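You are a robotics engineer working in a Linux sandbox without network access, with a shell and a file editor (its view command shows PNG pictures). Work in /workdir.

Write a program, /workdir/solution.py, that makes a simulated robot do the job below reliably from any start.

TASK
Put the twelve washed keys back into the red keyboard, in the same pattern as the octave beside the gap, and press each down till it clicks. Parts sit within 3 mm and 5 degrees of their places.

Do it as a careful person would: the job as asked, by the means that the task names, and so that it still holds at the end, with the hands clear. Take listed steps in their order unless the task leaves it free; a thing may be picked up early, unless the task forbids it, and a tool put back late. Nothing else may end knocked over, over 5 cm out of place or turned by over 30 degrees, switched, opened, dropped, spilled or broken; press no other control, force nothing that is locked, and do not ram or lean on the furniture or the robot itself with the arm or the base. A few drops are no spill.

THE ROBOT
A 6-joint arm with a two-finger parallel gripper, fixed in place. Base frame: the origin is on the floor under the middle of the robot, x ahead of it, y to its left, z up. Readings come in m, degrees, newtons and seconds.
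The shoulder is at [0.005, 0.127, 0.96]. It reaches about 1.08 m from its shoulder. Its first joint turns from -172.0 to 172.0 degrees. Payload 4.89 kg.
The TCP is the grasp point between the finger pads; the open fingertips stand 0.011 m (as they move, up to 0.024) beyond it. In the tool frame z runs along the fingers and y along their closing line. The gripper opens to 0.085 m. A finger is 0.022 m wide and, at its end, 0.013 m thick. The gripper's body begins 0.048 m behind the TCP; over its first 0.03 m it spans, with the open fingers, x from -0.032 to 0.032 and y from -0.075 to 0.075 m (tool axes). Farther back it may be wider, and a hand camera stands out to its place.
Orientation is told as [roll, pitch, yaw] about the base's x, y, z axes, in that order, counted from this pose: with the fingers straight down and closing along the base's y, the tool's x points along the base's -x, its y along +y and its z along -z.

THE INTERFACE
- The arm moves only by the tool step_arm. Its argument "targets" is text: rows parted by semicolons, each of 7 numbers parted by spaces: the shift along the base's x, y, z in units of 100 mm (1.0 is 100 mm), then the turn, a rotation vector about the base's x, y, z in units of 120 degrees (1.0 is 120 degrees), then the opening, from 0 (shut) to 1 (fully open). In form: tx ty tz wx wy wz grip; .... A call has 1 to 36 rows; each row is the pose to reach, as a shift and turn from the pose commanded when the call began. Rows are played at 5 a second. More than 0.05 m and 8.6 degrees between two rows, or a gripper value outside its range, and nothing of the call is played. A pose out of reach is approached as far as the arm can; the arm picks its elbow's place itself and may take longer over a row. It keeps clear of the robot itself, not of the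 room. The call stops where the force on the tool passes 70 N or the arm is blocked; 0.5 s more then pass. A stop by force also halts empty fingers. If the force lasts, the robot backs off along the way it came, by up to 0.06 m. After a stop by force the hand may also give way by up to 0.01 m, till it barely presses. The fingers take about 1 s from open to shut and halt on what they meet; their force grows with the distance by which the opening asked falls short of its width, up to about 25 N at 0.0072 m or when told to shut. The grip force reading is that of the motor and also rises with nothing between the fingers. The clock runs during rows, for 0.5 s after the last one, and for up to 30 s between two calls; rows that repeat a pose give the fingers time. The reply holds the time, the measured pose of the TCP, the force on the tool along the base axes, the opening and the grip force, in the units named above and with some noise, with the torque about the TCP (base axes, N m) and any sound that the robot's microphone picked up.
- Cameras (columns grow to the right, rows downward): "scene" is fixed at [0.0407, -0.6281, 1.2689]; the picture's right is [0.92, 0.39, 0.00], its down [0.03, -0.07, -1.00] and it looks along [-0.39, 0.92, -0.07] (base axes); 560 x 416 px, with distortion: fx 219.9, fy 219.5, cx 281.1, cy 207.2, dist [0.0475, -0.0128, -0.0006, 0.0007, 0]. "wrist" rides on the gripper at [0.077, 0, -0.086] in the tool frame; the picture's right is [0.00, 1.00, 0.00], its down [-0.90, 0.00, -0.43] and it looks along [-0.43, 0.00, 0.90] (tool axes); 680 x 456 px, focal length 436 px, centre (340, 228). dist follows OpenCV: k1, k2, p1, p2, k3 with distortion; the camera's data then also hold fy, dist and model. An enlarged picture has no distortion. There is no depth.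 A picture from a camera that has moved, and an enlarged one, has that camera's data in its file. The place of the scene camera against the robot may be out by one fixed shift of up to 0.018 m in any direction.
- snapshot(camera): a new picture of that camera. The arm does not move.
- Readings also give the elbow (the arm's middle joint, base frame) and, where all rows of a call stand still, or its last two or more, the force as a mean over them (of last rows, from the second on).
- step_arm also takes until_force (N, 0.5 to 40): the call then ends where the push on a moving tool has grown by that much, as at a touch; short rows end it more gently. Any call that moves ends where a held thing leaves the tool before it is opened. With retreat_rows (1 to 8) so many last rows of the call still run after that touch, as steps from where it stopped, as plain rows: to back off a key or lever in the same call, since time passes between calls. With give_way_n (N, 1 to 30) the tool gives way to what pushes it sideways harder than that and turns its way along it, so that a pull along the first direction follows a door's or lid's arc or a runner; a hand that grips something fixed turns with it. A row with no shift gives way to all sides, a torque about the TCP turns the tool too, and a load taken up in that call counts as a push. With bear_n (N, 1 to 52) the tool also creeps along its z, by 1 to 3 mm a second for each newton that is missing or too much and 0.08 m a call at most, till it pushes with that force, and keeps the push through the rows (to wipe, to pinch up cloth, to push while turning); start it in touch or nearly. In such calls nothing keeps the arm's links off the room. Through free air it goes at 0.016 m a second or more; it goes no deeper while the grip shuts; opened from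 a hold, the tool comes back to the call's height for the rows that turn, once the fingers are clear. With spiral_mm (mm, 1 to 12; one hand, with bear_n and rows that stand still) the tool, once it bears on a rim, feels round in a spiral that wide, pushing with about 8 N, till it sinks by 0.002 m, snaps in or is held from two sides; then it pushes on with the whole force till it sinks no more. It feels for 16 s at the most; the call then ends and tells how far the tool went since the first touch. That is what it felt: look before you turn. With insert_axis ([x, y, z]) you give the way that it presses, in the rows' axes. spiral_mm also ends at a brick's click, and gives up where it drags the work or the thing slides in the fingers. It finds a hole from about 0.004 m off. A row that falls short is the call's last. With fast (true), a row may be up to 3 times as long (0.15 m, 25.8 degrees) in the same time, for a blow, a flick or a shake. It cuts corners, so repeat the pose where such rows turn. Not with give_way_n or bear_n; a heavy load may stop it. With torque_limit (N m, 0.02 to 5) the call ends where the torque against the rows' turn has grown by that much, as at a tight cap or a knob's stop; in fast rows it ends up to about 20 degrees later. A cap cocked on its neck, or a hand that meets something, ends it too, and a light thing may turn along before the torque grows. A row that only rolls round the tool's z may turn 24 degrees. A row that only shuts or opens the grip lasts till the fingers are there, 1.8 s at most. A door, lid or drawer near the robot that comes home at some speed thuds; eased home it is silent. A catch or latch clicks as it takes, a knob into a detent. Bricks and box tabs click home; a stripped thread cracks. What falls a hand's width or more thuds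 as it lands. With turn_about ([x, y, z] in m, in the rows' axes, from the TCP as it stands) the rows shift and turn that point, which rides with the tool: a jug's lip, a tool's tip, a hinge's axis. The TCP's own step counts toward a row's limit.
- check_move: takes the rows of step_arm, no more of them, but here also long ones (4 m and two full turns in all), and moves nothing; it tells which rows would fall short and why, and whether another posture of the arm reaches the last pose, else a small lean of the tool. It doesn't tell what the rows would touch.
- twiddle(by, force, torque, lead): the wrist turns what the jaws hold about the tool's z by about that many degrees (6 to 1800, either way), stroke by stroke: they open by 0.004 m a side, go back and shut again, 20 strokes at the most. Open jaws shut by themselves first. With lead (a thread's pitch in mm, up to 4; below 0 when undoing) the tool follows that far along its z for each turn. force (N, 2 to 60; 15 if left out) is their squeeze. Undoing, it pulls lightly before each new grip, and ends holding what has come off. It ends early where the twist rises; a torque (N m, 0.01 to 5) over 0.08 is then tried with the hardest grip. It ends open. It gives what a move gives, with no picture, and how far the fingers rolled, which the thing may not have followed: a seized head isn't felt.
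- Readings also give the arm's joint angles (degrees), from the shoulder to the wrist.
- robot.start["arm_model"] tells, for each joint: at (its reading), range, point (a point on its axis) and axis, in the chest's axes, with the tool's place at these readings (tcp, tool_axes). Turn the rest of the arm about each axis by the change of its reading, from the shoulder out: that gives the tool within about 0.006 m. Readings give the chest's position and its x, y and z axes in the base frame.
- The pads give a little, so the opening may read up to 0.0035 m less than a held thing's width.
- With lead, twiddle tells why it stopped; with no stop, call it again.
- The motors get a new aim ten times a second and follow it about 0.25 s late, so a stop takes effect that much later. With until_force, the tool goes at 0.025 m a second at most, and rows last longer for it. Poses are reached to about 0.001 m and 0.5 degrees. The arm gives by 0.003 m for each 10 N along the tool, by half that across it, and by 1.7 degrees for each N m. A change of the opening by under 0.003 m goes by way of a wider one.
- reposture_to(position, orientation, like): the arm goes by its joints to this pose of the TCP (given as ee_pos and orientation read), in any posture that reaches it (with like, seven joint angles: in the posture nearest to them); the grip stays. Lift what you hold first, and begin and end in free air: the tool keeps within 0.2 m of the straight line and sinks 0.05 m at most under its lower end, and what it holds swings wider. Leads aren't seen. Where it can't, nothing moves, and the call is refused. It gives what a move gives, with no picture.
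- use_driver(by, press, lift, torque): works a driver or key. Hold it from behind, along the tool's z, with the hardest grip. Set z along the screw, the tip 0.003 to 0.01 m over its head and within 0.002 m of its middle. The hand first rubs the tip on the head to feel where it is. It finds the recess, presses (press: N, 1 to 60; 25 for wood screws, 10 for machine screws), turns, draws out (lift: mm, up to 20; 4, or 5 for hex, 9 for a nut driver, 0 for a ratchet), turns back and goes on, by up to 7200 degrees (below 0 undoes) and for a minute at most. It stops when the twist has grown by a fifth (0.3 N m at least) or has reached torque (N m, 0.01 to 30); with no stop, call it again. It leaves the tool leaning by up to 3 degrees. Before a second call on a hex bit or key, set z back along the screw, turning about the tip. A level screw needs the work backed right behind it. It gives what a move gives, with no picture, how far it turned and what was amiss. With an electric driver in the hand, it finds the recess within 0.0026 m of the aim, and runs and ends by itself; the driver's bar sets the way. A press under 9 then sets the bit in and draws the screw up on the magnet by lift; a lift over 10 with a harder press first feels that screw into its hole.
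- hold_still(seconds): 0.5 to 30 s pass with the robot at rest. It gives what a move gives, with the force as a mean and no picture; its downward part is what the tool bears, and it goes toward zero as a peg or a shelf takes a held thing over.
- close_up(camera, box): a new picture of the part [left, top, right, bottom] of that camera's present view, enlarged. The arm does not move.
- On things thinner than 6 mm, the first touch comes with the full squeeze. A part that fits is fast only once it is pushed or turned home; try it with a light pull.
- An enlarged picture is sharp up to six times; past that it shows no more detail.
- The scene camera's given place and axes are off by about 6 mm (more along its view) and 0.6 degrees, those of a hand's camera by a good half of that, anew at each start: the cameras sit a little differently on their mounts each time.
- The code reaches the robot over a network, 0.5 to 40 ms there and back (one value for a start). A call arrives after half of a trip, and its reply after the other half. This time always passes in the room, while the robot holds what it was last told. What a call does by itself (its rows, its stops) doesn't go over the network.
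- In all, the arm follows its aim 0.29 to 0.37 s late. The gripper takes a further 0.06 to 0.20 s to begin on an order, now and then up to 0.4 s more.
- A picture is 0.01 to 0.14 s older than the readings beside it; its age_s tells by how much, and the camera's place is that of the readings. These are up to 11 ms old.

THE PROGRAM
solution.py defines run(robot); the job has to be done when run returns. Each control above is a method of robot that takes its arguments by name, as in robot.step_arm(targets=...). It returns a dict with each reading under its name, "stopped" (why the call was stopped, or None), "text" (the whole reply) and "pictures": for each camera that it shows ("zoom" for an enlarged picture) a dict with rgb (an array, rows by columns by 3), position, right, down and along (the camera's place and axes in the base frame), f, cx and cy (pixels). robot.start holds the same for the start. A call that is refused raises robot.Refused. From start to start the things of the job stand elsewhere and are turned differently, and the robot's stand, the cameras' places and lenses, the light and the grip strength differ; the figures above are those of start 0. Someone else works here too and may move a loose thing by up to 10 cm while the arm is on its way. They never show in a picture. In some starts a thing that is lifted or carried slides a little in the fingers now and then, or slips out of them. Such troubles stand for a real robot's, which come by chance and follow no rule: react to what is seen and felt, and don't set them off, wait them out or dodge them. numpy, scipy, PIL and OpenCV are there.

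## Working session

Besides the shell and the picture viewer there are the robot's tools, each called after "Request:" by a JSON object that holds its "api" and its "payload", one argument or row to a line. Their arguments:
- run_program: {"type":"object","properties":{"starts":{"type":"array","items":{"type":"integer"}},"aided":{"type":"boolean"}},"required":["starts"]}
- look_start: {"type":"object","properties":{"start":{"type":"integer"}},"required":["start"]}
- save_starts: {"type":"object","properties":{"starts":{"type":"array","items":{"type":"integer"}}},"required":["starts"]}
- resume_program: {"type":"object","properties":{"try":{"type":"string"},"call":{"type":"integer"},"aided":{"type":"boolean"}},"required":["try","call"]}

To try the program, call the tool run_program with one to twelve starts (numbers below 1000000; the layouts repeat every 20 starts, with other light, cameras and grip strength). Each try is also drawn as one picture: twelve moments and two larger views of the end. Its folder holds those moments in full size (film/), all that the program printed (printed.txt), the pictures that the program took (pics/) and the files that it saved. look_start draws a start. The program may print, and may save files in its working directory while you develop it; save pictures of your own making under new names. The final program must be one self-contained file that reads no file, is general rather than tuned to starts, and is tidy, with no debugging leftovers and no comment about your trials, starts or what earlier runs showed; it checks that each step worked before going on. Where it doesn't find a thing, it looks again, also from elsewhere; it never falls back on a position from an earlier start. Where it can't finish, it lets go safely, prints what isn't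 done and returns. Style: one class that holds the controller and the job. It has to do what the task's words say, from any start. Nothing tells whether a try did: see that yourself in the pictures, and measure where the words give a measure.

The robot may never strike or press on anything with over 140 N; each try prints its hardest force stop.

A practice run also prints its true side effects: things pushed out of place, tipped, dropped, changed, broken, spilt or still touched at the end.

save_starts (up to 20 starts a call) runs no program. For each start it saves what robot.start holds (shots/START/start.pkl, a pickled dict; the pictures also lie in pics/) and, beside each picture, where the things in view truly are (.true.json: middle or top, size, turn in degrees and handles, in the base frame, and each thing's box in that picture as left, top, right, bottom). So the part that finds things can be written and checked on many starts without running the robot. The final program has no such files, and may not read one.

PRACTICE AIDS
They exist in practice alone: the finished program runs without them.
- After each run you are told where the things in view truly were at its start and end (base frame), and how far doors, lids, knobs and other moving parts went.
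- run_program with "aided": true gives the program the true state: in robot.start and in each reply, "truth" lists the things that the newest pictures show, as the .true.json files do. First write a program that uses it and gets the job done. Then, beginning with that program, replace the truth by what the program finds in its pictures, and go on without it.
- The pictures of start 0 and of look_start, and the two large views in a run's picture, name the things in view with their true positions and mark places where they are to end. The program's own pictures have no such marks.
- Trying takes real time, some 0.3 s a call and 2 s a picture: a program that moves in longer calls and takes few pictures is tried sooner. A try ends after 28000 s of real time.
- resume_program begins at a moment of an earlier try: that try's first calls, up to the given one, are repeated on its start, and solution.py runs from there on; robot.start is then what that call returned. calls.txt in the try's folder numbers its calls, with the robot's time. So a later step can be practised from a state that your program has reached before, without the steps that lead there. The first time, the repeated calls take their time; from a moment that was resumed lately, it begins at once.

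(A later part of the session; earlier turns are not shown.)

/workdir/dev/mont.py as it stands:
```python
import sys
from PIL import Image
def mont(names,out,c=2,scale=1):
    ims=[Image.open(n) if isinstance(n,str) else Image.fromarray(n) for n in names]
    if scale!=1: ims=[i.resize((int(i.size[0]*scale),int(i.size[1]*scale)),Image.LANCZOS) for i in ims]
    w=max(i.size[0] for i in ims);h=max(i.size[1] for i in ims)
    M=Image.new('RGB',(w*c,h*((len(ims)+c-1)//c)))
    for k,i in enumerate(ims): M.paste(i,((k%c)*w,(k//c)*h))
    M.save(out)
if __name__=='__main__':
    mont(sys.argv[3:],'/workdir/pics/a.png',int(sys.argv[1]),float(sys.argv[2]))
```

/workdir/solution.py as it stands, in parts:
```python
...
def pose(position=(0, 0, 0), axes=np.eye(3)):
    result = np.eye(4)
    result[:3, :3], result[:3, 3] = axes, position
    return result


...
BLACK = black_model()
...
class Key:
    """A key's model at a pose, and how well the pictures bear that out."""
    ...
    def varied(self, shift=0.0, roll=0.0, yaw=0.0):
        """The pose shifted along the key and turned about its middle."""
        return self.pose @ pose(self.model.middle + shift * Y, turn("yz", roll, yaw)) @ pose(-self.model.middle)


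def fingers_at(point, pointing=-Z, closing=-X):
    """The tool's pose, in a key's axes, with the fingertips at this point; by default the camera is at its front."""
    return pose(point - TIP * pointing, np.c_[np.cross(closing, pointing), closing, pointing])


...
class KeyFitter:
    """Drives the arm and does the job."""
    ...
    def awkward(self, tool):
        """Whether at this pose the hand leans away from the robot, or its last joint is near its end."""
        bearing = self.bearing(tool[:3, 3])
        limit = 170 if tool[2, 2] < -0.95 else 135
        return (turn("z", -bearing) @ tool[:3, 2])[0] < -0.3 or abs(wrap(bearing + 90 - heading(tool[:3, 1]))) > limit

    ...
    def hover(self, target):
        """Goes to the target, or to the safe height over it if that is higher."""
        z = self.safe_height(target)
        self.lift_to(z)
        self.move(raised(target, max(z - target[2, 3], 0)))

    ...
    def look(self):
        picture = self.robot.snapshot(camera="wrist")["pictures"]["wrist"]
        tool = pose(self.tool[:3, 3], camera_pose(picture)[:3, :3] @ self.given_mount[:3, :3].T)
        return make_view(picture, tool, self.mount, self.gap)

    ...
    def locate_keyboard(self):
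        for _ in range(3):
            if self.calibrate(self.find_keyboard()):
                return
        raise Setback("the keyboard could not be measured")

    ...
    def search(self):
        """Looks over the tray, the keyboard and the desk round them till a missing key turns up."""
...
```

```bash
cd /workdir/dev; cat p2.py | tail -n +421; cat dbg.py; cat build.sh; cat ed.py
```

```text
        choices = [(min(room, clearance(apply(where, hands), obstacles).min() + 8), where)
                   for room, where in sorted(choices, key=lambda choice: -choice[0])[:150]]
        for _, where in sorted(choices, key=lambda choice: -choice[0])[:30]:
            if all(self.can_reach(where @ tool) for tool in tools):
                return where
        raise Setback("the tray has no free place in reach")

    def set_down(self, then):
        """Sets the held key down on the tray with its axis then pointing down."""
        self.lift_to(self.safe_height(self.tool))
        target = self.free_place(then) @ np.linalg.inv(self.held.pose)
        self.hover(target)
        self.align(raised(target, 16), 1.5, 1.5)
        self.lower_to(target[2, 3] - 4, 3, 1.5)
        key = Key(self.held.model, self.tool @ self.held.pose)
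        self.let_go()
        self.loose.append(key)
        return key

    def rearrange(self, key):
        """Brings a key one step nearer to standing upright and free on the tray; tells whether it could."""
        steady = abs(key.roll) < 10 and not self.on_keyboard(key)
        for then in [self.next_down(key.model, key.down)] * steady + [key.down]:
            for grip, width in self.free_grips(key, then, self.solids(key))[:4]:
                if self.can_reach(key.pose @ grip):
                    self.hover(key.varied(roll=key.roll) @ grip)
                    self.loose.remove(key)
                    self.take(key, grip, width)
                    self.seek(self.set_down(then).middle, 280)
                    return True
        return False

    def drag(self, key):
        """Slides a hemmed-in key under the fingertips to where it can be taken; tells whether there was a way."""
        solids, yaw = self.solids(key), heading(self.keyboard[:, 1])
        body = apply(key.pose, key.model.points) + Z
        slack = min(clearance(body, solids).min(), 0) - 1.5
        top = np.array([*key.middle[:2], key.corners[:, 2].max()])
        fingers = [pose(top, turn("z", yaw + spin)) @ fingers_at(across * Y)
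                   for across, spin in product((0, -4, 4, -8, 8, -12, 12), range(0, 360, 90))]
        for length, way in product(range(10, 140, 10), range(0, 360, 90)):
            path = np.linspace(0, turn("z", yaw + way) @ X * length, length // 5 + 1)
            moved = Key(key.model, pose(path[-1]) @ key.pose)
            if clearance(np.vstack(body + path[:, None]), solids).min() > slack and self.free_grips(moved, key.down, solids):
                for tool in fingers:
                    swept = np.vstack(apply(tool, hand_points(0)) + path[::2, None])
                    if not self.awkward(tool) and clearance(swept - 2 * Z, solids).min() > 0.5 and self.can_reach(tool):
                        self.hover(tool)
                        self.align(raised(tool, 6), 1, 1)
                        self.lower_to(tool[2, 3] - 15, 3, 1.5)
                        self.push(path[-1] * (1 + 8 / length), 12, 4)
                        self.loose[self.loose.index(key)] = moved
                        self.seek(moved.middle, 280)
                        return True
        return False

    # Putting a key in.

    def is_ready(self, key):
        """Whether a key stands upright, with room for the grip that puts it in."""
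        grip = fingers_at(key.model.grip)
        return key.pose[2, 2] > 0.97 and abs(key.roll) < 5 and not self.awkward(key.pose @ grip) and \
            self.room_for(key, grip, key.model.width, self.solids(key)) > 0.8

    def pick(self, key):
        """Takes an upright key after a near look at it."""
        model, grip = key.model, fingers_at(key.model.grip)
        self.opening = model.width + 8
        self.hover(key.pose @ grip)
        self.loose.remove(key)
        key = fit_key([self.look()], model, key.pose, (3, 3, .5, .1, .1, 3), (12, 8, 5, 3, 2, 2))
        if key.score < 0.65:
            raise Setback("the key is no longer where it was")
        self.take(key, grip, model.width)

    def measure_held(self, view):
        """Finds how the key sits in the fingers."""
        model, guess = self.held.model, view.tool @ self.held.pose
        key = fit_key([view], model, guess, (.3, 4, 4, 5, .2, .3), (12, 8, 5, 3, 2, 2))
        if key.score < 0.5:
            raise Setback("the key sits askew in the fingers")
        if (abs(offset(guess @ pose(model.grip), key.pose @ pose(model.grip))[1:4]) < (1.2, 2, 1.5)).all():
            key = fit_key([view], model, guess, (.3, .5, .03, .03, .03, .3))
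        self.held = Key(model, np.linalg.inv(view.tool) @ key.pose)

    def insert(self, slot):
        """Lowers the held key onto its posts and lets go."""
        white = self.held.model.white
        for _ in range(6):
            self.hover(self.keyboard @ seat(slot) @ np.linalg.inv(self.held.pose) @ pose((0 if white else 15, 0, 0)))
            view = self.look()
            self.measure_held(view)
            if not self.track_keyboard(view):
                self.set_down(-Z)
                self.lift_to(LOOKOUT_HEIGHT)
                self.locate_keyboard()
                raise Setback("the keyboard had moved")
            goal = self.keyboard @ seat(slot) @ np.linalg.inv(self.held.pose)
            self.align(raised(goal, WHITE_HEIGHT + BLACK_RISE + 3), 0.3, 0.5)
            self.lower_to(self.keyboard[2, 3] + TIP + 0.7, 4)
            if self.tool[2, 3] - goal[2, 3] < POST_HEIGHT + 4:
                self.let_go()
                return
        raise Setback("the key would not go into its slot")

    def press(self, slot, looks_home=False):
        """Presses the key with shut fingers till it clicks, or just once if it looks home already."""
        model = model_of(slot)
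        x = model.grip[0] + {"C": 2, "F": 2, "E": -2, "B": -2}.get(slot, 0)
        for y, force in ((0, 14), (-25, 18), (25, 18), (0, 28)):
            top = self.keyboard @ seat(slot) @ fingers_at((x, model.grip[1] + y, 0))
            self.lift_to(top[2, 3] + POST_HEIGHT + 8)
            self.set_fingers(0)
            self.move(raised(top, POST_HEIGHT + 6))
            self.push((top[2, 3] - self.tool[2, 3] - force / 1.6) * Z, force, 1.5)
            if self.clicked or looks_home:
                self.home.append(slot)
                return
        raise Setback("the key did not click")

    # The job.

    def next_step(self, slots):
        """Puts a key into one of these slots, or does what has to come first."""
        keys = sorted(self.loose, key=lambda key: np.linalg.norm(key.middle - self.keyboard[:3, 3]))
        pairs = [(slot, key) for slot in slots for key in keys if key.model is model_of(slot)]
        self.clicked = False
        for slot, key in pairs:
            miss = abs(offset(self.keyboard @ seat(slot), key.pose))
            if (miss < (1.5, 2, POST_HEIGHT + 2, 6, 5, 1.5)).all():
                self.hover(key.pose @ fingers_at(key.model.grip))
                self.loose.remove(key)
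                return self.press(slot, (miss[2:4] < 1).all())
        in_way = [key for key in keys if self.on_keyboard(key)]
        for slot, key in pairs:
            if self.is_ready(key) and all(other is key for other in in_way):
                self.pick(key)
                self.insert(slot)
                return self.press(slot)
        for stuck in (in_way, [key for _, key in pairs]):
            if any(map(self.rearrange, stuck)) or any(map(self.drag, stuck)):
                return
        if pairs:
            raise Setback("no key can be taken")
        self.search()

    def recover(self):
        """Frees the hand and looks afresh at the place where it is."""
        point = apply(self.tool, TIP * Z) * (X + Y) + (self.desk + 25) * Z
        if self.held:
            self.set_down(Key(self.held.model, self.tool @ self.held.pose).down)
        elif 3 < self.gap and self.opening < self.gap:
            self.let_go()
        self.seek(point, 330)

    def fill(self, slots):
        """Fills these slots, and recovers from setbacks on the way."""
        self.whites_first = slots[0] in WHITE
        step = self.next_step
        setbacks = 0
        for _ in range(60):
            todo = [slot for slot in slots if slot not in self.home]
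            if not todo or setbacks > 10:
                return
            try:
                if step is None:
                    self.recover()
                else:
                    step(todo)
                step = self.next_step
            except Setback as setback:
                print(f"Setback: {setback}.")
                setbacks, step = setbacks + 1, None

    def run(self):
        try:
            self.locate_keyboard()
            self.search()
            self.fill(NOTES)
            self.fill(list(BLACK_SLOTS))
        except Setback as setback:
            print(f"Stopped: {setback}.")
        self.lift_to(self.tool[2, 3] + 100)
        print("Keys home:", " ".join(self.home))


def run(robot):
    KeyFitter(robot).run()


# ---------------- development only ----------------
import pickle as _pk, time as _tm, traceback as _tb
np.set_printoptions(precision=1, suppress=True, linewidth=200)
_LOG = []
_VIEWS = []
def _log(*a):
    _LOG.append(" ".join(str(x) for x in a))
def _fmt(x):
    if isinstance(x, np.ndarray) and x.shape == (4, 4):
        return "%s%s" % (x[:3, 3], Rotation.from_matrix(x[:3, :3]).as_euler("xyz", degrees=True))
    if isinstance(x, Key): return _fmt(x.model) + _fmt(x.pose) + "q%.2f" % x.score
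    if isinstance(x, SimpleNamespace):
        if hasattr(x, "n"): return "view%d" % x.n
        if hasattr(x, "model"): return _fmt(x.model) + _fmt(x.pose) + ("q%.2f" % x.share if hasattr(x, "share") else "")
        if hasattr(x, "corners"): return next((n for n in WHITE if WHITE[n] is x), "blk")
        return "ns"
    if isinstance(x, (list, tuple)): return "[" + ", ".join(_fmt(y) for y in x) + "]"
    if isinstance(x, (float, np.floating)): return "%.2f" % x
    return str(x)
_QUIET = {"rows", "path", "bearing", "viewpoint", "safe_height", "awkward", "obstacles", "floors", "fitted_keys", "on_tray", "on_keyboard", "missing", "is_new", "spot_keys", "room_for", "is_ready", "look_from", "hover", "push", "lacks", "solids", "free_grips", "note_key", "let_go", "fill", "dot_indices", "dot_indices", "play", "look", "match_dots", "fit_black", "can_reach", "move", "lift_to", "note_keys", "run", "__init__"} | set(globals().get("_MORE_QUIET", ()))
_depth = [0]
def _wrap(name, f):
    def g(self, *a, **k):
        at = len(_LOG); _LOG.append(""); _depth[0] += 1; r = "RAISED"
        head = " " * _depth[0] + "t%.0f %s(%s)" % (self.reply["t"], name, ", ".join(_fmt(x) for x in a))
        try:
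            r = f(self, *a, **k); return r
        except Exception as e:
            r = "RAISED " + repr(e); raise
        finally:
            _depth[0] -= 1; extra = ""
            if name in ("calibrate", "track_keyboard") and self.keyboard is not None:
                extra = " kb " + _fmt(self.keyboard) + (" mount %s" % offset(self.given_mount, self.mount) if name == "calibrate" else "")
            if name in ("measure_held", "pick") and self.held is not None:
                extra = " held-off %s" % offset(np.linalg.inv(fingers_at(self.held.model.grip)) @ pose(self.held.model.grip), self.held.pose @ pose(self.held.model.grip))
            if name == "align": extra = " miss %s" % offset(a[0], self.tool)
            if name == "lower_to": extra = " tip-kb %.1f F%s" % (self.tool[2, 3] - TIP - self.keyboard[2, 3], self.reply["wrist_force"])
            if name == "examine":
                extra = " missing " + "".join(m.note or "#" for m in self.missing()) + " | " + " ".join(_fmt(q) if (q.pose[2, 2] < .995 or not self.on_tray(q.middle) or q.score < .75) else "%s%.2f" % (q.model.note or "#", q.score) for q in self.loose)
                for d in _VIEWS[-4:]: d["fits"] = [(_fmt(q.model), q.pose, q.score) for q in self.loose]
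            if name == "press": extra = " tip-kb %.1f" % (self.tool[2, 3] - TIP - self.keyboard[2, 3])
            if name == "set_fingers": extra = " gap %.1f" % self.gap
            _LOG[at] = head + ("" if r is None else " -> " + _fmt(r)) + extra
    return g
for _n, _f in list(vars(KeyFitter).items()):
    if callable(_f) and not isinstance(_f, staticmethod) and _n not in _QUIET:
        setattr(KeyFitter, _n, _wrap(_n, _f))
_play = KeyFitter.play
def _play2(self, steps, **k):
    r = _play(self, steps, **k)
    st = self.reply["stopped"]
    if self.reply.get("heard") or (st and "until_force" not in k) or (st and "push" not in st):
        _log(" " * _depth[0], " !", self.reply.get("heard", ""), (st or "")[:150])
    return r
KeyFitter.play = _play2
_look = KeyFitter.look
def _look2(self, *a, **k):
    v = _look(self, *a, **k); v.n = len(_VIEWS)
    _VIEWS.append(dict(tool=v.tool, mount=self.mount, gap=self.gap, f=v.f, cx=v.centre[0] + .5, cy=v.centre[1] + .5, keyboard=self.keyboard, home=list(self.home), tray=self.tray, loose=[(_fmt(q.model), q.pose) for q in self.loose],
                       held=None if self.held is None else (_fmt(self.held.model), self.held.pose), png=cv2.imencode(".png", v.rgb.astype(np.uint8))[1]))
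    return v
KeyFitter.look = _look2
_fit = fit_key
def fit_key(views, model, guess, *a, **k):
    r = _fit(views, model, guess, *a, **k)
    if len(views) == 1:
        _VIEWS[views[0].n].setdefault("fits", []).append((_fmt(model), r.pose, r.score)); _log(" " * _depth[0], "  fit view%d" % views[0].n, _fmt(r))
    return r
def run(robot):
    t0 = _tm.process_time()
    try:
        KeyFitter(robot).run()
    except Exception:
        _log(_tb.format_exc()); print(_tb.format_exc()[-600:])
    _log("cpu %.0f views %d" % (_tm.process_time() - t0, len(_VIEWS)))
    open("log.txt", "w").write("\n".join(_LOG) + "\n"); _pk.dump(_VIEWS, open("views.pkl", "wb"))
#!/bin/sh
cd /workdir; cat dev/p1.py dev/p2.py > dev/sol.py
if [ "$1" = final ]; then cp dev/sol.py solution.py; else cat dev/sol.py dev/dbg.py > solution.py; fi
python3 -c "import ast;ast.parse(open('/workdir/solution.py').read())"
def sub(s,a,b):
    assert s.count(a)==1,(s.count(a),a); return s.replace(a,b)
def between(s,a,b,new):
    i=s.index(a); j=s.index(b,i); return s[:i]+new+s[j:]
```

```bash
cd /workdir; sed -n 316,342p dev/p1.py; ls runs | tail -12; grep -n "RAISED\| ! " runs/019_*1*/log.txt | grep -v snap | cut -c1-260 | head -20
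```

```text
    for _ in range(3):
        colours = sample(view.rgb, project(view, centre + spokes[:, None] * steps[:, None] * radius))
        inner, outer = np.median(colours[:, 1], 0), np.median(colours[:, -2], 0)
        contrast = outer - inner
        if contrast @ contrast < 400:
            return None
        inked = np.clip((outer - colours) @ contrast / (contrast @ contrast), 0, 1)
        rim = (steps[0] + (inked[:, 1:] + inked[:, :-1]).sum(1) / 100) * radius
        weight = np.ones(48)
        for _ in range(4):
            circle = np.linalg.lstsq(design * weight[:, None], rim * weight, rcond=None)[0]
            miss = (rim - design @ circle) / radius
            weight = 1 / np.hypot(1, miss / 0.015)
        centre, radius = centre + [circle[0], circle[1], 0], circle[2]
    note = note_of(inner / np.maximum(outer, 1))
    if note is None or np.median(abs(miss)) > 0.03 or outer.min() < 0.5 * outer.max():
        return None
    return SimpleNamespace(pixel=project(view, centre), point=centre, radius=radius, note=note, white=outer.min())


def silhouette(view, model, where, least_facing=0.0):
    """The mask of those faces of a key that face the camera by more than this cosine."""
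    mask = np.zeros(view.free.shape, np.uint8)
    corners = np.round(project(view, apply(where, model.corners)) * 16).astype(np.int32)
    eye = apply(np.linalg.inv(where), view.pose[:3, 3])
    for face, normal in zip(model.faces, model.normals):
        towards = eye - model.corners[face].mean(0)
017_start3
017_start5
017_start6
017_start8
017_start9
018_start18
018_start3
018_start9
019_start0
019_start1
019_start3
019_start5
82: t175 next_step([G, A, B]) -> RAISED Setback('the fingers met something beside the key')
83:  t175 pick(G[223.5 538.1 744.6][ -0.    0.6 -45.2]q1.07) -> RAISED Setback('the fingers met something beside the key')
85:   t178 take(G[224.3 538.2 744.7][ -0.    0.6 -45.2]q1.00, [-1.5 45.  13.7][180.   0. -90.], 12.00) -> RAISED Setback('the fingers met something beside the key')
88:      !  stopped in row 4: the force on the tool changed by as much as was asked; the commanded pose now lies on the row's line, as far along as the tool got
89:      !  stopped in row 3: the force on the tool changed by as much as was asked; the commanded pose now lies on the row's line, as far along as the tool got
139:      !  stopped in row 15: the force on the tool changed by as much as was asked; the commanded pose now lies on the row's line, as far along as the tool got
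140:      !  stopped in row 3: the force on the tool changed by as much as was asked; the commanded pose now lies on the row's line, as far along as the tool got
176:     !  stopped in row 16: the force on the tool changed by as much as was asked; the commanded pose now lies on the row's line, as far along as the tool got
177:     !  stopped in row 3: the force on the tool changed by as much as was asked; the commanded pose now lies on the row's line, as far along as the tool got
196:     !  stopped in row 10: the force on the tool changed by as much as was asked; the commanded pose now lies on the row's line, as far along as the tool got
197:     !  stopped in row 3: the force on the tool changed by as much as was asked; the commanded pose now lies on the row's line, as far along as the tool got
204:     !  stopped in row 16: the force on the tool changed by as much as was asked; the commanded pose now lies on the row's line, as far along as the tool got
205:     !  stopped in row 3: the force on the tool changed by as much as was asked; the commanded pose now lies on the row's line, as far along as the tool got
224:     !  stopped in row 16: the force on the tool changed by as much as was asked; the commanded pose now lies on the row's line, as far along as the tool got
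225:     !  stopped in row 4: the force on the tool changed by as much as was asked; the commanded pose now lies on the row's line, as far along as the tool got
226:     !  stopped in row 4: the force on the tool changed by as much as was asked; the commanded pose now lies on the row's line, as far along as the tool got
227:     !  stopped in row 3: the force on the tool changed by as much as was asked; the commanded pose now lies on the row's line, as far along as the tool got
246:     !  stopped in row 13: the force on the tool changed by as much as was asked; the commanded pose now lies on the row's line, as far along as the tool got
247:     !  stopped in row 5: the force on the tool changed by as much as was asked; the commanded pose now lies on the row's line, as far along as the tool got
248:     !  stopped in row 3: the force on the tool changed by as much as was asked; the commanded pose now lies on the row's line, as far along as the tool got
```

```bash
cd /workdir; sed -n 76,135p runs/019_start1/log.txt | cut -c1-230; echo ------; grep -n "RAISED" runs/019_start5/log.txt | cut -c1-200
```

```text
   t155 align([110.2 724.5 802. ][-180.     0.  -129.8], 0.30, 0.50) miss [-0.  -0.2 -0.2 -0.   0.4 -0. ]
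   t162 lower_to(781.53, 4) tip-kb 0.8 F[-0.1, 1.0, -0.1]
   t165 set_fingers(17.90) gap 18.4
  t167 press(F) tip-kb -0.7
   t167 set_fingers(0) gap 0.0
    ! snap stopped in row 18: the force on the tool changed by as much as was asked; the commanded pose now lies on the row's line, as far along as the tool got
 t175 next_step([G, A, B]) -> RAISED Setback('the fingers met something beside the key')
  t175 pick(G[223.5 538.1 744.6][ -0.    0.6 -45.2]q1.07) -> RAISED Setback('the fingers met something beside the key')
     fit view19 G[224.3 538.2 744.7][ -0.    0.6 -45.2]q1.00
   t178 take(G[224.3 538.2 744.7][ -0.    0.6 -45.2]q1.00, [-1.5 45.  13.7][180.   0. -90.], 12.00) -> RAISED Setback('the fingers met something beside the key')
    t178 align([255.  571.1 773.5][-180.    -0.  -135.2], 0.60, 1.00) miss [ 0.9  0.1 -0.8 -0.1 -0.1  0.2]
    t181 lower_to(758.35, 5, 3) tip-kb -12.8 F[-0.9, 0.2, 0.4]
      !  stopped in row 4: the force on the tool changed by as much as was asked; the commanded pose now lies on the row's line, as far along as the tool got
      !  stopped in row 3: the force on the tool changed by as much as was asked; the commanded pose now lies on the row's line, as far along as the tool got
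 t184 recover()
  t184 seek([253.6 570.6 745.6], 330)
   t184 examine([253.6 570.6 745.6], 330) -> [view20, view21, view22, view23] missing  | #0.82 A1.04 B1.08 #0.82 #0.88 blk[436.3 562.9 753.4][ -0.6  -0.4 -45.3]q0.73 #0.79 G1.08
 t194 next_step([G, A, B])
  t194 pick(A[348.2 412.9 743.2][  0.1  -0.5 -45.1]q1.04) held-off [ 0.  -0.8 -0.2  0.   0.   0. ]
     fit view24 A[348.7 414.  743.9][  0.1  -0.5 -45.3]q0.99
   t201 take(A[348.7 414.  743.9][  0.1  -0.5 -45.3]q0.99, [ 1.5 45.  13.7][180.   0. -90.], 12.00)
    t201 align([381.8 444.5 772.8][-180.     0.1 -135.3], 0.60, 1.00) miss [-0.7  0.4 -0.1  0.   0.1  0.1]
    t204 lower_to(757.71, 5, 3) tip-kb -23.0 F[0.2, 0.4, -0.5]
    t207 set_fingers(0) gap 12.2
  t208 insert(A)
   t213 measure_held(view25) held-off [-0.1 -0.6 -0.2 -0.  -0.  -0. ]
      fit view25 A[119.  660.3 811.2][  0.    0.2 -40.2]q0.90
      fit view25 A[119.2 660.3 809.9][  0.2   0.2 -40. ]q0.68
   t213 track_keyboard(view25) -> True kb [ 30.8 731.3 756.6][  0.    0.  -39.9]
   t213 align([151.5 689.9 803.8][ 180.     0.  -129.9], 0.30, 0.50) miss [ 0.  -0.1 -0.4 -0.1 -0.1  0.1]
   t217 lower_to(781.53, 4) tip-kb 0.1 F[0.5, 0.1, 0.2]
   t222 set_fingers(18.00) gap 18.2
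  t223 press(A) tip-kb -0.6
   t224 set_fingers(0) gap 0.1
    ! snap stopped in row 19: the force on the tool changed by as much as was asked; the commanded pose now lies on the row's line, as far along as the tool got
 t232 next_step([G, B])
  t232 pick(B[285.9 475.5 743.6][  0.    0.1 -45.2]q1.08) held-off [0.  0.4 0.2 0.  0.  0. ]
     fit view26 B[286.4 476.5 744.2][  0.    0.1 -45.3]q1.00
   t235 take(B[286.4 476.5 744.2][  0.    0.1 -45.3]q1.00, [ 5.1 45.  13.7][180.   0. -90.], 12.00)
    t235 align([321.9 504.5 772.9][-180.     0.  -135.3], 0.60, 1.00) miss [ 0.2 -0.2 -0.3 -0.3  0.2  0. ]
    t239 lower_to(757.88, 5, 3) tip-kb -23.2 F[0.2, -0.9, 0.7]
    t241 set_fingers(0) gap 12.6
  t242 insert(B)
   t246 measure_held(view27) held-off [-0.1  0.7  0.2 -0.  -0.  -0.2]
      fit view27 B[137.  641.6 811.4][ -0.   -0.2 -40.1]q0.71
      fit view27 B[137.1 641.6 810.3][  0.   -0.2 -40. ]q0.61
   t246 track_keyboard(view27) -> True kb [ 30.9 731.5 756.6][  0.    0.  -39.9]
   t246 align([171.5 671.7 803.5][ 180.     0.  -129.7], 0.30, 0.50) miss [ 0.6 -0.   0.3  0.2 -0.1 -0.3]
   t256 lower_to(781.53, 4) tip-kb 0.1 F[-0.1, 0.0, 0.0]
   t259 set_fingers(18.10) gap 18.2
  t260 press(B) tip-kb -0.6
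   t261 set_fingers(0) gap 0.0
    ! snap stopped in row 17: the force on the tool changed by as much as was asked; the commanded pose now lies on the row's line, as far along as the tool got
 t268 next_step([G])
  t268 rearrange(G[244.3 571.3 743.6][ -0.    0.1 -47. ]q1.08) -> True
   t272 take(G[244.3 571.3 743.6][ -0.    0.1 -47. ]q1.08, [-1.5 45.  17.2][180.   0. -90.], 12.00)
    t272 align([276.1 603.2 772.3][-180.   -0. -137.], 0.60, 1.00) miss [-0.4 -0.   0.4  0.2 -0.  -0.4]
    t276 lower_to(760.84, 5, 3) tip-kb -20.3 F[0.2, -0.3, -0.2]
    t278 set_fingers(0) gap 11.8
   t280 set_down([-0. -0. -1.]) -> G[392.5 476.  743.6][ 0.2  0.2 45.1]q0.00
------
158: t310 next_step([D#, F#, G#, A#]) -> RAISED Setback('the key would not go into its slot')
165:  t324 insert(D#) -> RAISED Setback('the key would not go into its slot')
223: t432 next_step([D#, F#, G#, A#]) -> RAISED Setback('the key is no longer where it was')
224:  t432 pick(blk[335.1 533.1 766.7][   0.1    0.2 -120. ]q0.00) -> RAISED Setback('the key is no longer where it was')
```

```bash
cd /workdir; sed -n 135,142p runs/019_start1/log.txt | cut -c1-200; sed -n 156,262p runs/019_start5/log.txt | grep -v "stopped in row" | cut -c1-200
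```

```text
   t280 set_down([-0. -0. -1.]) -> G[392.5 476.  743.6][ 0.2  0.2 45.1]q0.00
    t281 free_place([-0. -0. -1.]) -> [392.1 477.1 744.6][ 0.   0.  44.9]
    t292 align([357.9 509.2 777.6][180.    0.  -45.1], 1.50, 1.50) miss [ 1.1  1.2 -1.8 -0.2 -0.1 -0.2]
    t294 lower_to(757.59, 3, 1.50) tip-kb -20.1 F[-1.0, -0.5, 0.3]
      !  stopped in row 15: the force on the tool changed by as much as was asked; the commanded pose now lies on the row's line, as far along as the tool got
      !  stopped in row 3: the force on the tool changed by as much as was asked; the commanded pose now lies on the row's line, as far along as the tool got
    t299 set_fingers(17.80) gap 17.9
   t301 seek([356.1 509.9 733.7], 280)
   t303 set_fingers(0) gap 0.0
 t310 next_step([D#, F#, G#, A#]) -> RAISED Setback('the key would not go into its slot')
  t310 pick(blk[362.1 637.3 754.1][  0.1  -0.1 134.7]q0.96) held-off [0.  1.9 0.2 0.  0.  0. ]
     fit view30 blk[360.7 636.7 754.2][  0.1  -0.1 134.6]q0.66
   t319 take(blk[360.7 636.7 754.2][  0.1  -0.1 134.6]q0.66, [ 0.   0.  12.2][180.   0. -90.], 12.30)
    t319 align([360.7 636.8 783. ][180.    0.1  44.6], 0.60, 1.00) miss [ 0.5  0.2 -0.5  0.1 -0.1  0. ]
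    t320 lower_to(766.39, 5, 3) tip-kb -14.1 F[-0.2, 0.4, 0.4]
    t322 set_fingers(0) gap 12.8
  t324 insert(D#) -> RAISED Setback('the key would not go into its slot')
   t333 measure_held(view31) held-off [ 0.1  0.2  1.2 -8.1 -0.   0.1]
      fit view31 blk[ 95.7 788.4 819.5][ -7.9   0.2 -42.7]q0.59
   t333 track_keyboard(view31) -> True kb [ 27.8 771.2 756. ][  0.   0. -43.]
   t333 align([103.9 797.8 810.4][ 180.     8.1 -133.1], 0.30, 0.50) miss [ 0.1  0.2  0.3 -0.2 -0.1  0.1]
   t338 lower_to(780.95, 4) tip-kb 23.4 F[-0.7, -0.4, 1.8]
   t344 measure_held(view32) held-off [  0.5  -1.5   3.3 -10.6  -0.    0.5]
      fit view32 blk[ 95.3 787.8 822.4][ -2.4   0.2 -42.6]q0.75
   t344 track_keyboard(view32) -> True kb [ 28.  771.2 756. ][  0.   0. -43.]
   t344 align([104.5 798.9 808.5][ 179.9   10.6 -133.6], 0.30, 0.50) miss [ 0.5 -0.3 -0.4  0.1  0.1  0.1]
   t348 lower_to(780.95, 4) tip-kb 21.7 F[0.1, -0.1, 1.9]
   t354 measure_held(view33) held-off [  0.6  -2.6   4.9 -11.6   0.    0.6]
      fit view33 blk[ 95.3 788.  820.8][ -0.8   0.1 -43.1]q0.70
   t354 track_keyboard(view33) -> True kb [ 28.1 771.1 756. ][  0.   0. -43.]
   t354 align([105.2 799.5 807. ][ 180.    11.6 -133.7], 0.30, 0.50) miss [-0.2  0.4  0.5 -0.1 -0.2  0.1]
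   t362 lower_to(780.95, 4) tip-kb 21.2 F[-0.1, 0.5, 1.3]
   t370 measure_held(view34) held-off [  0.6  -2.6   4.9 -11.6   0.1   0.7]
      fit view34 blk[ 97.3 789.1 819.8][  0.3   0.1 -43. ]q0.65
      fit view34 blk[ 97.2 788.9 820.1][  0.1   0.1 -43. ]q0.65
   t370 track_keyboard(view34) -> True kb [ 28.  771.2 756. ][  0.   0. -43.]
   t370 align([105.1 799.6 807. ][ 180.    11.6 -133.7], 0.30, 0.50) miss [ 0.3 -0.4 -1.1 -0.1 -0.2  0.1]
   t379 lower_to(780.95, 4) tip-kb 20.9 F[-0.2, 1.2, 1.1]
   t385 measure_held(view35) held-off [  0.6  -2.6   4.9 -11.6   0.1   0.7]
      fit view35 blk[ 97.4 790.2 818.3][  0.8   0.2 -43.1]q0.65
      fit view35 blk[ 96.9 789.6 819.2][  0.1   0.1 -43.1]q0.64
   t385 track_keyboard(view35) -> True kb [ 27.9 771.3 756. ][  0.   0. -43.]
   t385 align([105.  799.7 807. ][ 180.    11.6 -133.7], 0.30, 0.50) miss [ 0.   0.1  0.3 -0.1 -0.2 -0. ]
   t390 lower_to(780.95, 4) tip-kb 21.3 F[-0.5, -0.1, 0.8]
   t395 measure_held(view36) held-off [  0.6  -2.6   4.9 -11.6   0.1   0.7]
      fit view36 blk[ 97.  789.9 818. ][  0.4  -0.  -43.1]q0.66
      fit view36 blk[ 96.6 789.3 818.9][ -0.3  -0.1 -43.1]q0.62
   t395 track_keyboard(view36) -> True kb [ 28.  771.4 756. ][  0.   0. -43.]
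   t395 align([105.1 799.8 807. ][ 180.    11.6 -133.7], 0.30, 0.50) miss [ 0.4 -0.  -0.7  0.1  0.2 -0. ]
   t402 lower_to(780.95, 4) tip-kb 25.1 F[1.5, -0.5, 1.1]
 t404 recover()
  t404 set_down([-0. -0. -1.]) -> blk[335.1 533.1 766.7][   0.1    0.2 -120. ]q0.00
   t405 free_place([-0. -0. -1.]) -> [335.1 533.3 754.3][   0.     0.  -120.1]
   t414 align([334.2 534.6 777.7][180.   11.6 149.2], 1.50, 1.50) miss [-1.   0.1  1.3 -0.2 -0.2 -0.1]
   t416 lower_to(757.74, 3, 1.50) tip-kb -6.1 F[0.2, -0.5, 0.2]
   t418 set_fingers(18.80) gap 18.4
  t420 seek([107.3 803.1 745. ], 330)
   t420 examine([107.3 803.1 745. ], 330) -> [view37, view38, view39, view40] missing  | #0.88 blk[439.6 559.5 753.4][ -0.3   0.  -45.1]q0.71 #0.84 blk[335.1 533.1 766.7][   0.1    0.2 -120. ]q0.00
 t432 next_step([D#, F#, G#, A#]) -> RAISED Setback('the key is no longer where it was')
  t432 pick(blk[335.1 533.1 766.7][   0.1    0.2 -120. ]q0.00) -> RAISED Setback('the key is no longer where it was')
     fit view41 blk[336.  532.3 766.7][   0.1    0.2 -120.2]q0.49
 t437 recover()
  t437 seek([335.1 531.9 745. ], 330)
   t437 examine([335.1 531.9 745. ], 330) -> [view42, view43, view44, view45] missing  | #0.88 #0.83 #0.75 #0.79
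 t448 next_step([D#, F#, G#, A#])
  t448 pick(blk[338.4 530.9 754.1][ 0.3 -0.5 59.3]q0.79) held-off [0.  1.2 0.1 0.  0.  0. ]
     fit view46 blk[338.9 531.4 754.5][ 0.3 -0.5 59.1]q0.95
   t454 take(blk[338.9 531.4 754.5][ 0.3 -0.5 59.1]q0.95, [ 0.   0.  12.2][180.   0. -90.], 12.30)
    t454 align([339.  531.5 783.5][180.    0.3 -30.9], 0.60, 1.00) miss [ 0.4  0.5 -0.9 -0.   0.1 -0.2]
    t456 lower_to(766.69, 5, 3) tip-kb -13.7 F[-0.2, -0.9, 0.5]
    t458 set_fingers(0) gap 12.7
  t460 insert(D#)
   t465 measure_held(view47) held-off [ 0.3  1.2  0.1 -0.   0.  -0.3]
      fit view47 blk[ 95.  789.6 818.5][  0.5   0.2 -43.4]q0.77
      fit view47 blk[ 94.9 789.5 818.9][  0.3   0.2 -43.4]q0.83
   t465 track_keyboard(view47) -> True kb [ 28.  771.2 756. ][  0.   0. -43.]
   t465 align([105.4 799.5 811.8][-180.     0.  -132.7], 0.30, 0.50) miss [-0.2 -0.3 -0.4  0.1  0.3  0.4]
   t467 lower_to(780.95, 4) tip-kb 0.4 F[-2.7, -0.8, 5.5]
   t476 set_fingers(18.70) gap 18.4
  t478 press(D#) tip-kb 10.5
   t480 set_fingers(0) gap 0.2
 t487 next_step([F#, G#, A#])
  t487 pick(blk[400.4 598.5 754.2][ -0.4  -1.1 -45.2]q0.88) held-off [ 0.  -0.7  0.3  0.   0.   0. ]
     fit view48 blk[401.  598.7 754.5][ -0.4  -1.1 -45.1]q0.99
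   t492 take(blk[401.  598.7 754.5][ -0.4  -1.1 -45.1]q0.99, [ 0.   0.  12.2][180.   0. -90.], 12.30)
    t492 align([401.3 598.5 783.6][-180.    -0.4 -135.1], 0.60, 1.00) miss [ 0.2 -0.1 -0.6  0.1  0.2  0.3]
    t493 lower_to(766.73, 5, 3) tip-kb -13.9 F[0.4, 0.1, -0.1]
    t495 set_fingers(0) gap 13.1
  t497 insert(F#)
   t502 measure_held(view49) held-off [ 0.2 -0.7  0.3  0.   0.  -0.2]
      fit view49 blk[128.  759.2 818.7][  1.3   0.2 -43.2]q0.75
      fit view49 blk[128.1 759.4 819.1][  0.3   0.2 -43.3]q0.78
   t502 track_keyboard(view49) -> True kb [ 28.1 771.2 756. ][  0.   0. -43.]
   t502 align([137.1 772.6 811.5][-180.    -0.  -132.9], 0.30, 0.50) miss [ 0.2  0.1 -0.9  0.3 -0.2 -0.3]
   t505 lower_to(780.95, 4) tip-kb 4.3 F[1.1, -1.3, -0.6]
```

```bash
cd /workdir/dev; cat show.py; python3 show.py 019_start5 2 1.0 30 31 34 47
```

```text
"""show.py RUN COLS SCALE n n n ... : views with their fits drawn"""
import sys,pickle,glob; sys.path.insert(0,'/workdir/dev')
from sol import *
from mont import mont
def load(run):
    return pickle.load(open(glob.glob(f'/workdir/runs/{run}*/views.pkl')[0],'rb'))
def mk(d):
    v=make_view(dict(rgb=cv2.imdecode(d['png'],1),f=d['f'],cx=d['cx'],cy=d['cy']),d['tool'],d['mount'],d['gap']); return v
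def draw(im,v,m,w,col=(255,0,255),k=1):
    c=np.round(((project(v,apply(w,m.corners))+.5)*k-.5)*16).astype(np.int32)
    eye=apply(np.linalg.inv(w),v.pose[:3,3])
    for f,n in zip(m.faces,m.normals):
        if n@(eye-m.corners[f].mean(0))>0: cv2.polylines(im,[c[f]],True,col,1,cv2.LINE_AA,4)
    if m.white: cv2.circle(im,tuple(((project(v,w[:3,3])+.5)*k).astype(int)),3,col,-1)
if __name__=='__main__':
    V=load(sys.argv[1]); k=float(sys.argv[3]); ims=[]
    for n in sys.argv[4:]:
        d=V[int(n)]; v=mk(d); im=cv2.resize(v.rgb.astype(np.uint8),None,fx=k,fy=k,interpolation=cv2.INTER_AREA if k<1 else cv2.INTER_CUBIC)
        for name,w,q in d.get('fits',[]):
            if q>.45:
                p=draw(im,v,WHITE.get(name,BLACK),w,(255,0,255) if q>.8 else (255,255,0),k)
        cv2.putText(im,n,(4,16),0,.6,(0,255,0),2); ims.append(im)
    mont(ims,'/workdir/pics/a.png',int(sys.argv[2]))
```

View /workdir/pics/a.png

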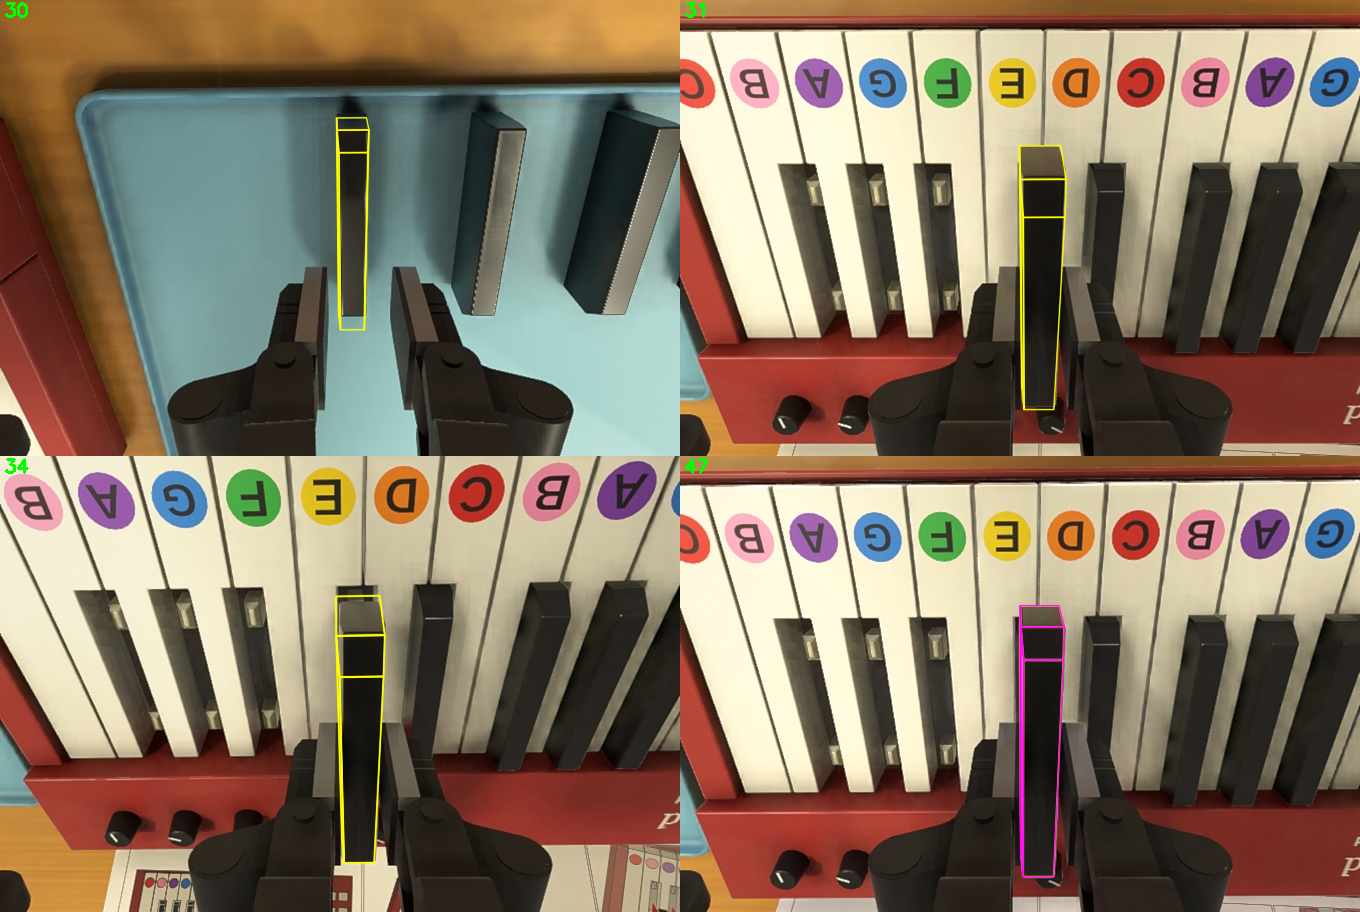

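```bash
cd /workdir; grep -n "examine\|seek\|search" runs/019_start5/log.txt | cut -c1-420; grep -n "pick(blk" runs/019_start*/log.txt | cut -c1-170
```

```text
5: t22 search()
10:  t33 seek([310.5 586.8 745. ], 420)
11:   t33 examine([310.5 586.8 745. ], 420) -> [view10, view11, view12, view13] missing  | E1.08 C1.06 A1.06 G1.10 D1.02 B1.09 F1.08 #0.88 #0.96 blk[439.6 559.5 753.4][ -0.3   0.  -45.1]q0.71 #0.84 #0.81
221:  t420 seek([107.3 803.1 745. ], 330)
222:   t420 examine([107.3 803.1 745. ], 330) -> [view37, view38, view39, view40] missing  | #0.88 blk[439.6 559.5 753.4][ -0.3   0.  -45.1]q0.71 #0.84 blk[335.1 533.1 766.7][   0.1    0.2 -120. ]q0.00
227:  t437 seek([335.1 531.9 745. ], 330)
228:   t437 examine([335.1 531.9 745. ], 330) -> [view42, view43, view44, view45] missing  | #0.88 #0.83 #0.75 #0.79
runs/019_start0/log.txt:137:  t272 pick(blk[429.7 712.2 754.1][ -0.3   0.  -45.1]q0.78) held-off [0.  0.2 0.  0.  0.  0. ]
runs/019_start0/log.txt:157:  t305 pick(blk[468.4 672.9 754.5][ -0.1   0.7 -45.1]q0.95) held-off [ 0.  -0.2 -0.4  0.   0.   0. ]
runs/019_start0/log.txt:185:  t346 pick(blk[507.  634.1 754.4][  0.2   0.2 -45.1]q0.91) held-off [ 0.   0.3 -0.1  0.   0.   0. ]
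runs/019_start0/log.txt:206:  t379 pick(blk[546.  595.3 754.3][ -0.2  -0.1 -45. ]q0.72) held-off [0.  0.8 0.1 0.  0.  0. ]
runs/019_start0/log.txt:227:  t414 pick(blk[584.8 556.3 754.3][ -0.3  -0.2 -45.1]q0.77) held-off [ 0.  -0.7 -0.4  0.   0.   0. ]
runs/019_start1/log.txt:163:  t349 pick(blk[359.2 641.4 754. ][ -0.4   0.3 -45.3]q0.81) held-off [0.  0.6 1.1 0.  0.  0. ]
runs/019_start1/log.txt:183:  t390 pick(blk[397.5 602.  753.6][ -0.5  -0.3 -45.3]q0.79) held-off [ 0.  -1.   0.7  0.   0.   0. ]
runs/019_start1/log.txt:211:  t436 pick(blk[436.3 562.9 753.4][ -0.6  -0.4 -45.3]q0.73) held-off [ 0.  -0.5 -0.   0.   0.   0. ]
runs/019_start1/log.txt:233:  t477 pick(blk[475.3 524.3 753.8][ -0.3  -0.2 -45.2]q0.75) held-off [ 0.  -0.5  1.4  0.   0.   0. ]
runs/019_start1/log.txt:254:  t516 pick(blk[513.9 485.1 753.8][ -0.4  -0.3 -45.2]q0.86) held-off [0.  0.6 2.7 0.  0.  0. ]
runs/019_start3/log.txt:145:  t293 pick(blk[323.3 606.7 754. ][ -0.2   0.7 -44.8]q0.79) held-off [ 0.   0.3 -0.1  0.   0.   0. ]
runs/019_start3/log.txt:165:  t326 pick(blk[362.2 567.7 754.4][  0.2   0.5 -45. ]q0.80) held-off [ 0.  -0.9  0.2  0.   0.   0. ]
runs/019_start3/log.txt:194:  t377 pick(blk[400.9 528.7 754.3][ -0.2   0.1 -45. ]q0.93) held-off [0.  1.3 0.5 0.  0.  0. ]
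runs/019_start3/log.txt:214:  t412 pick(blk[439.7 490.2 754.5][  0.1  -1.2 -44.8]q0.88) held-off [0.  1.  0.3 0.  0.  0. ]
runs/019_start3/log.txt:243:  t453 pick(blk[479.3 451.3 753.7][ -0.3   0.2 -44.9]q0.72) held-off [ 0.  -0.8 -0.5  0.   0.   0. ]
runs/019_start5/log.txt:139:  t273 pick(blk[323.3 676.3 753.9][ -0.5   0.4 -45.2]q0.81) held-off [ 0.  -0.   1.6  0.   0.   0. ]
runs/019_start5/log.txt:159:  t310 pick(blk[362.1 637.3 754.1][  0.1  -0.1 134.7]q0.96) held-off [0.  1.9 0.2 0.  0.  0. ]
runs/019_start5/log.txt:224:  t432 pick(blk[335.1 533.1 766.7][   0.1    0.2 -120. ]q0.00) -> RAISED Setback('the key is no longer where it was')
runs/019_start5/log.txt:230:  t448 pick(blk[338.4 530.9 754.1][ 0.3 -0.5 59.3]q0.79) held-off [0.  1.2 0.1 0.  0.  0. ]
runs/019_start5/log.txt:250:  t487 pick(blk[400.4 598.5 754.2][ -0.4  -1.1 -45.2]q0.88) held-off [ 0.  -0.7  0.3  0.   0.   0. ]
runs/019_start5/log.txt:270:  t520 pick(blk[439.5 559.7 754.2][ -0.1  -0.7 -45.2]q0.83) held-off [ 0.  -0.2 -0.4  0.   0.   0. ]
runs/019_start5/log.txt:290:  t553 pick(blk[478.6 520.7 753.8][ -0.3  -0.1 -45.1]q0.75) held-off [ 0.  -0.2  0.5  0.   0.   0. ]
```

```bash
cd /workdir/dev; python3 show.py 019_start5 2 1.0 10 11 12 13; ls ../runs/019_start5; ls ../shots | head -30; cat t18.py
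```

```text
calls.txt
film
film.png
log.txt
pics
printed.txt
solution.py
views.pkl
0
1
10
11
12
13
14
15
16
17
18
19
2
3
4
5
6
7
8
9
from show import *
import time,os
np.set_printoptions(precision=1,suppress=True,linewidth=170)
for r in sys.argv[1:]:
    V=load(r); C=pickle.load(open(glob.glob(f'/workdir/runs/{r}/cases.pkl')[0],'rb'))
    k=KeyFitter.__new__(KeyFitter); k.keyboard=V[9]['keyboard']; k.loose=[]; k.home=[]; k.held=None; k.axis=np.array([60.,0]); k.opening=0
    k.tray=find_tray(mk(V[7]),k.desk)[0]; print(find_tray(mk(V[7]),k.desk)[1])
    k.lift_to=lambda z:None; k.safe_height=lambda t:0; k.can_reach=lambda t:True; k.reply=dict(ee_pos=[0,0,0],orientation=[0,0,0],opening=.013)
    for d in V:
        for name,w,q in d.get('fits',[]):
            g=Key(WHITE.get(name,BLACK),w,q)
            if q>.8 and abs(g.middle[2]-k.desk-4-g.model.height/2)<3 and k.is_new(g): k.loose.append(g if w[:3,1]@k.keyboard[:3,1]>0 else Key(g.model,g.varied(0,0,180),q))
    print(r,len(k.loose))
    for c in C[:int(os.environ.get("N",9))]:
        m=model_of(c['slot']); vs=[[mk(V[n])] for n in c['views']]+[[]]
        k.look_from=lambda *a:vs.pop(0)
        T=[np.array(t['centre'])*1000 for t in c['truth'] if 'key' in t['name'].split()]
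        cen=lambda q:apply(q.pose,(q.model.corners.min(0)+q.model.corners.max(0))/2)
        err=lambda q:min(np.linalg.norm(cen(q)-t) for t in T)
        k.loose=[q for q in k.loose if err(q)<7]; old=[cen(q) for q in k.loose]
        k.whites_first=m.white; ex=KeyFitter.examine; k.examine=lambda p,d:ex(k,p,d) if d==300 else None; t0=time.time(); k.seek(c['here'],300)
        pickle.dump((k.loose,k.tray),open(f'/tmp/{r}_{c["views"][0]}.pkl','wb'))
        print(c['slot'],c['views'][0],'%.1fs'%(time.time()-t0),'missing',''.join(m.note or '#' for m in k.missing()))
        for q in list(k.loose):
            if min(np.linalg.norm(cen(q)-o) for o in old)>5:
                t0=time.time(); g=[(k.free_grips(q,th,k.solids(q))+[None])[0] for th in (k.next_down(q.model,q.down),q.down)]; dr=[]; k.hover=k.align=k.lower_to=lambda *a:0; k.push=lambda *a:dr.append(a[0]); L=list(k.loose); k.seek=lambda *a:0; g[1] is None and k.drag(q); k.loose=L; del k.seek
                print('    ',q.model.note,'%.2f'%q.score,cen(q),'err %.1f'%err(q),'up',q.pose[2,:3],'ready',k.is_ready(q),[None if x is None else apply(x[0],TIP*Z) for x in g],'%.0f %.0f'%(q.roll,Key(q.model,q.varied(roll=q.roll)).roll),dr,'%.1fs'%(time.time()-t0))
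```

View /workdir/pics/a.png

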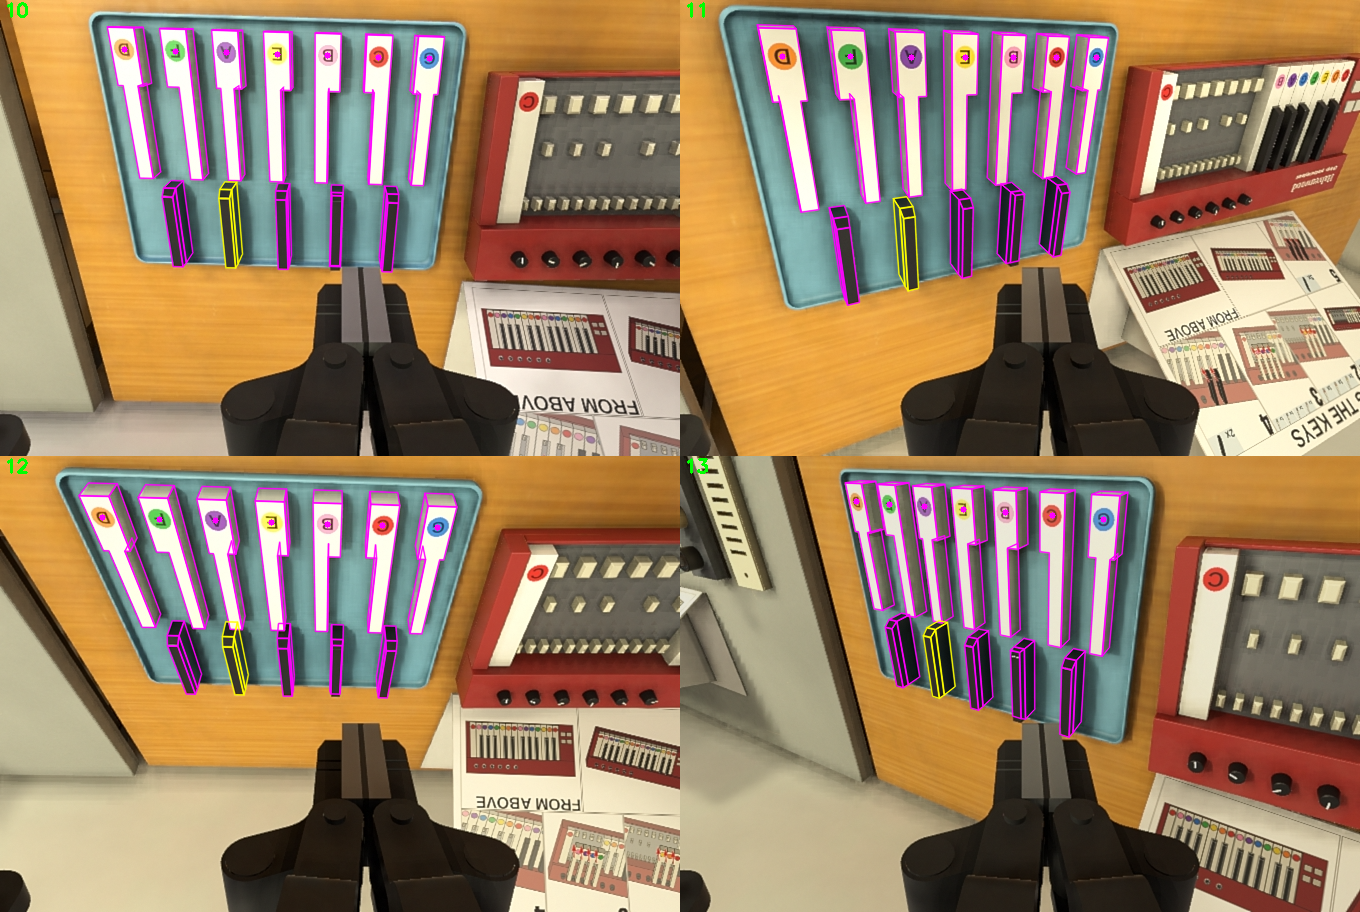

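```bash
cd /workdir/dev; cat > exp_flip.py <<'E'

def _run(self):
    self.locate_keyboard(); self.search()
    self.cases = []
    for key in [k for k in self.loose if not k.model.white]:
        good = key.pose if key.pose[:3, 1] @ self.keyboard[:3, 1] > 0 else key.varied(yaw=180)
        print("tray fit", "right" if good is key.pose else "WRONG", end="; ")
        for flip in (0, 180):
            k = Key(BLACK, Key(BLACK, good).varied(yaw=flip))
            if self.awkward(k.pose @ fingers_at(BLACK.grip)): continue
            self.opening = 20.3
            self.hover(k.pose @ fingers_at(BLACK.grip))
            self.cases.append((self.look().n, k.pose, flip))
    _pk.dump(self.cases, open("cases.pkl", "wb"))
KeyFitter.run = _run
E
./build.sh; cat exp_flip.py >> ../solution.py
```

```text
(no output)
```

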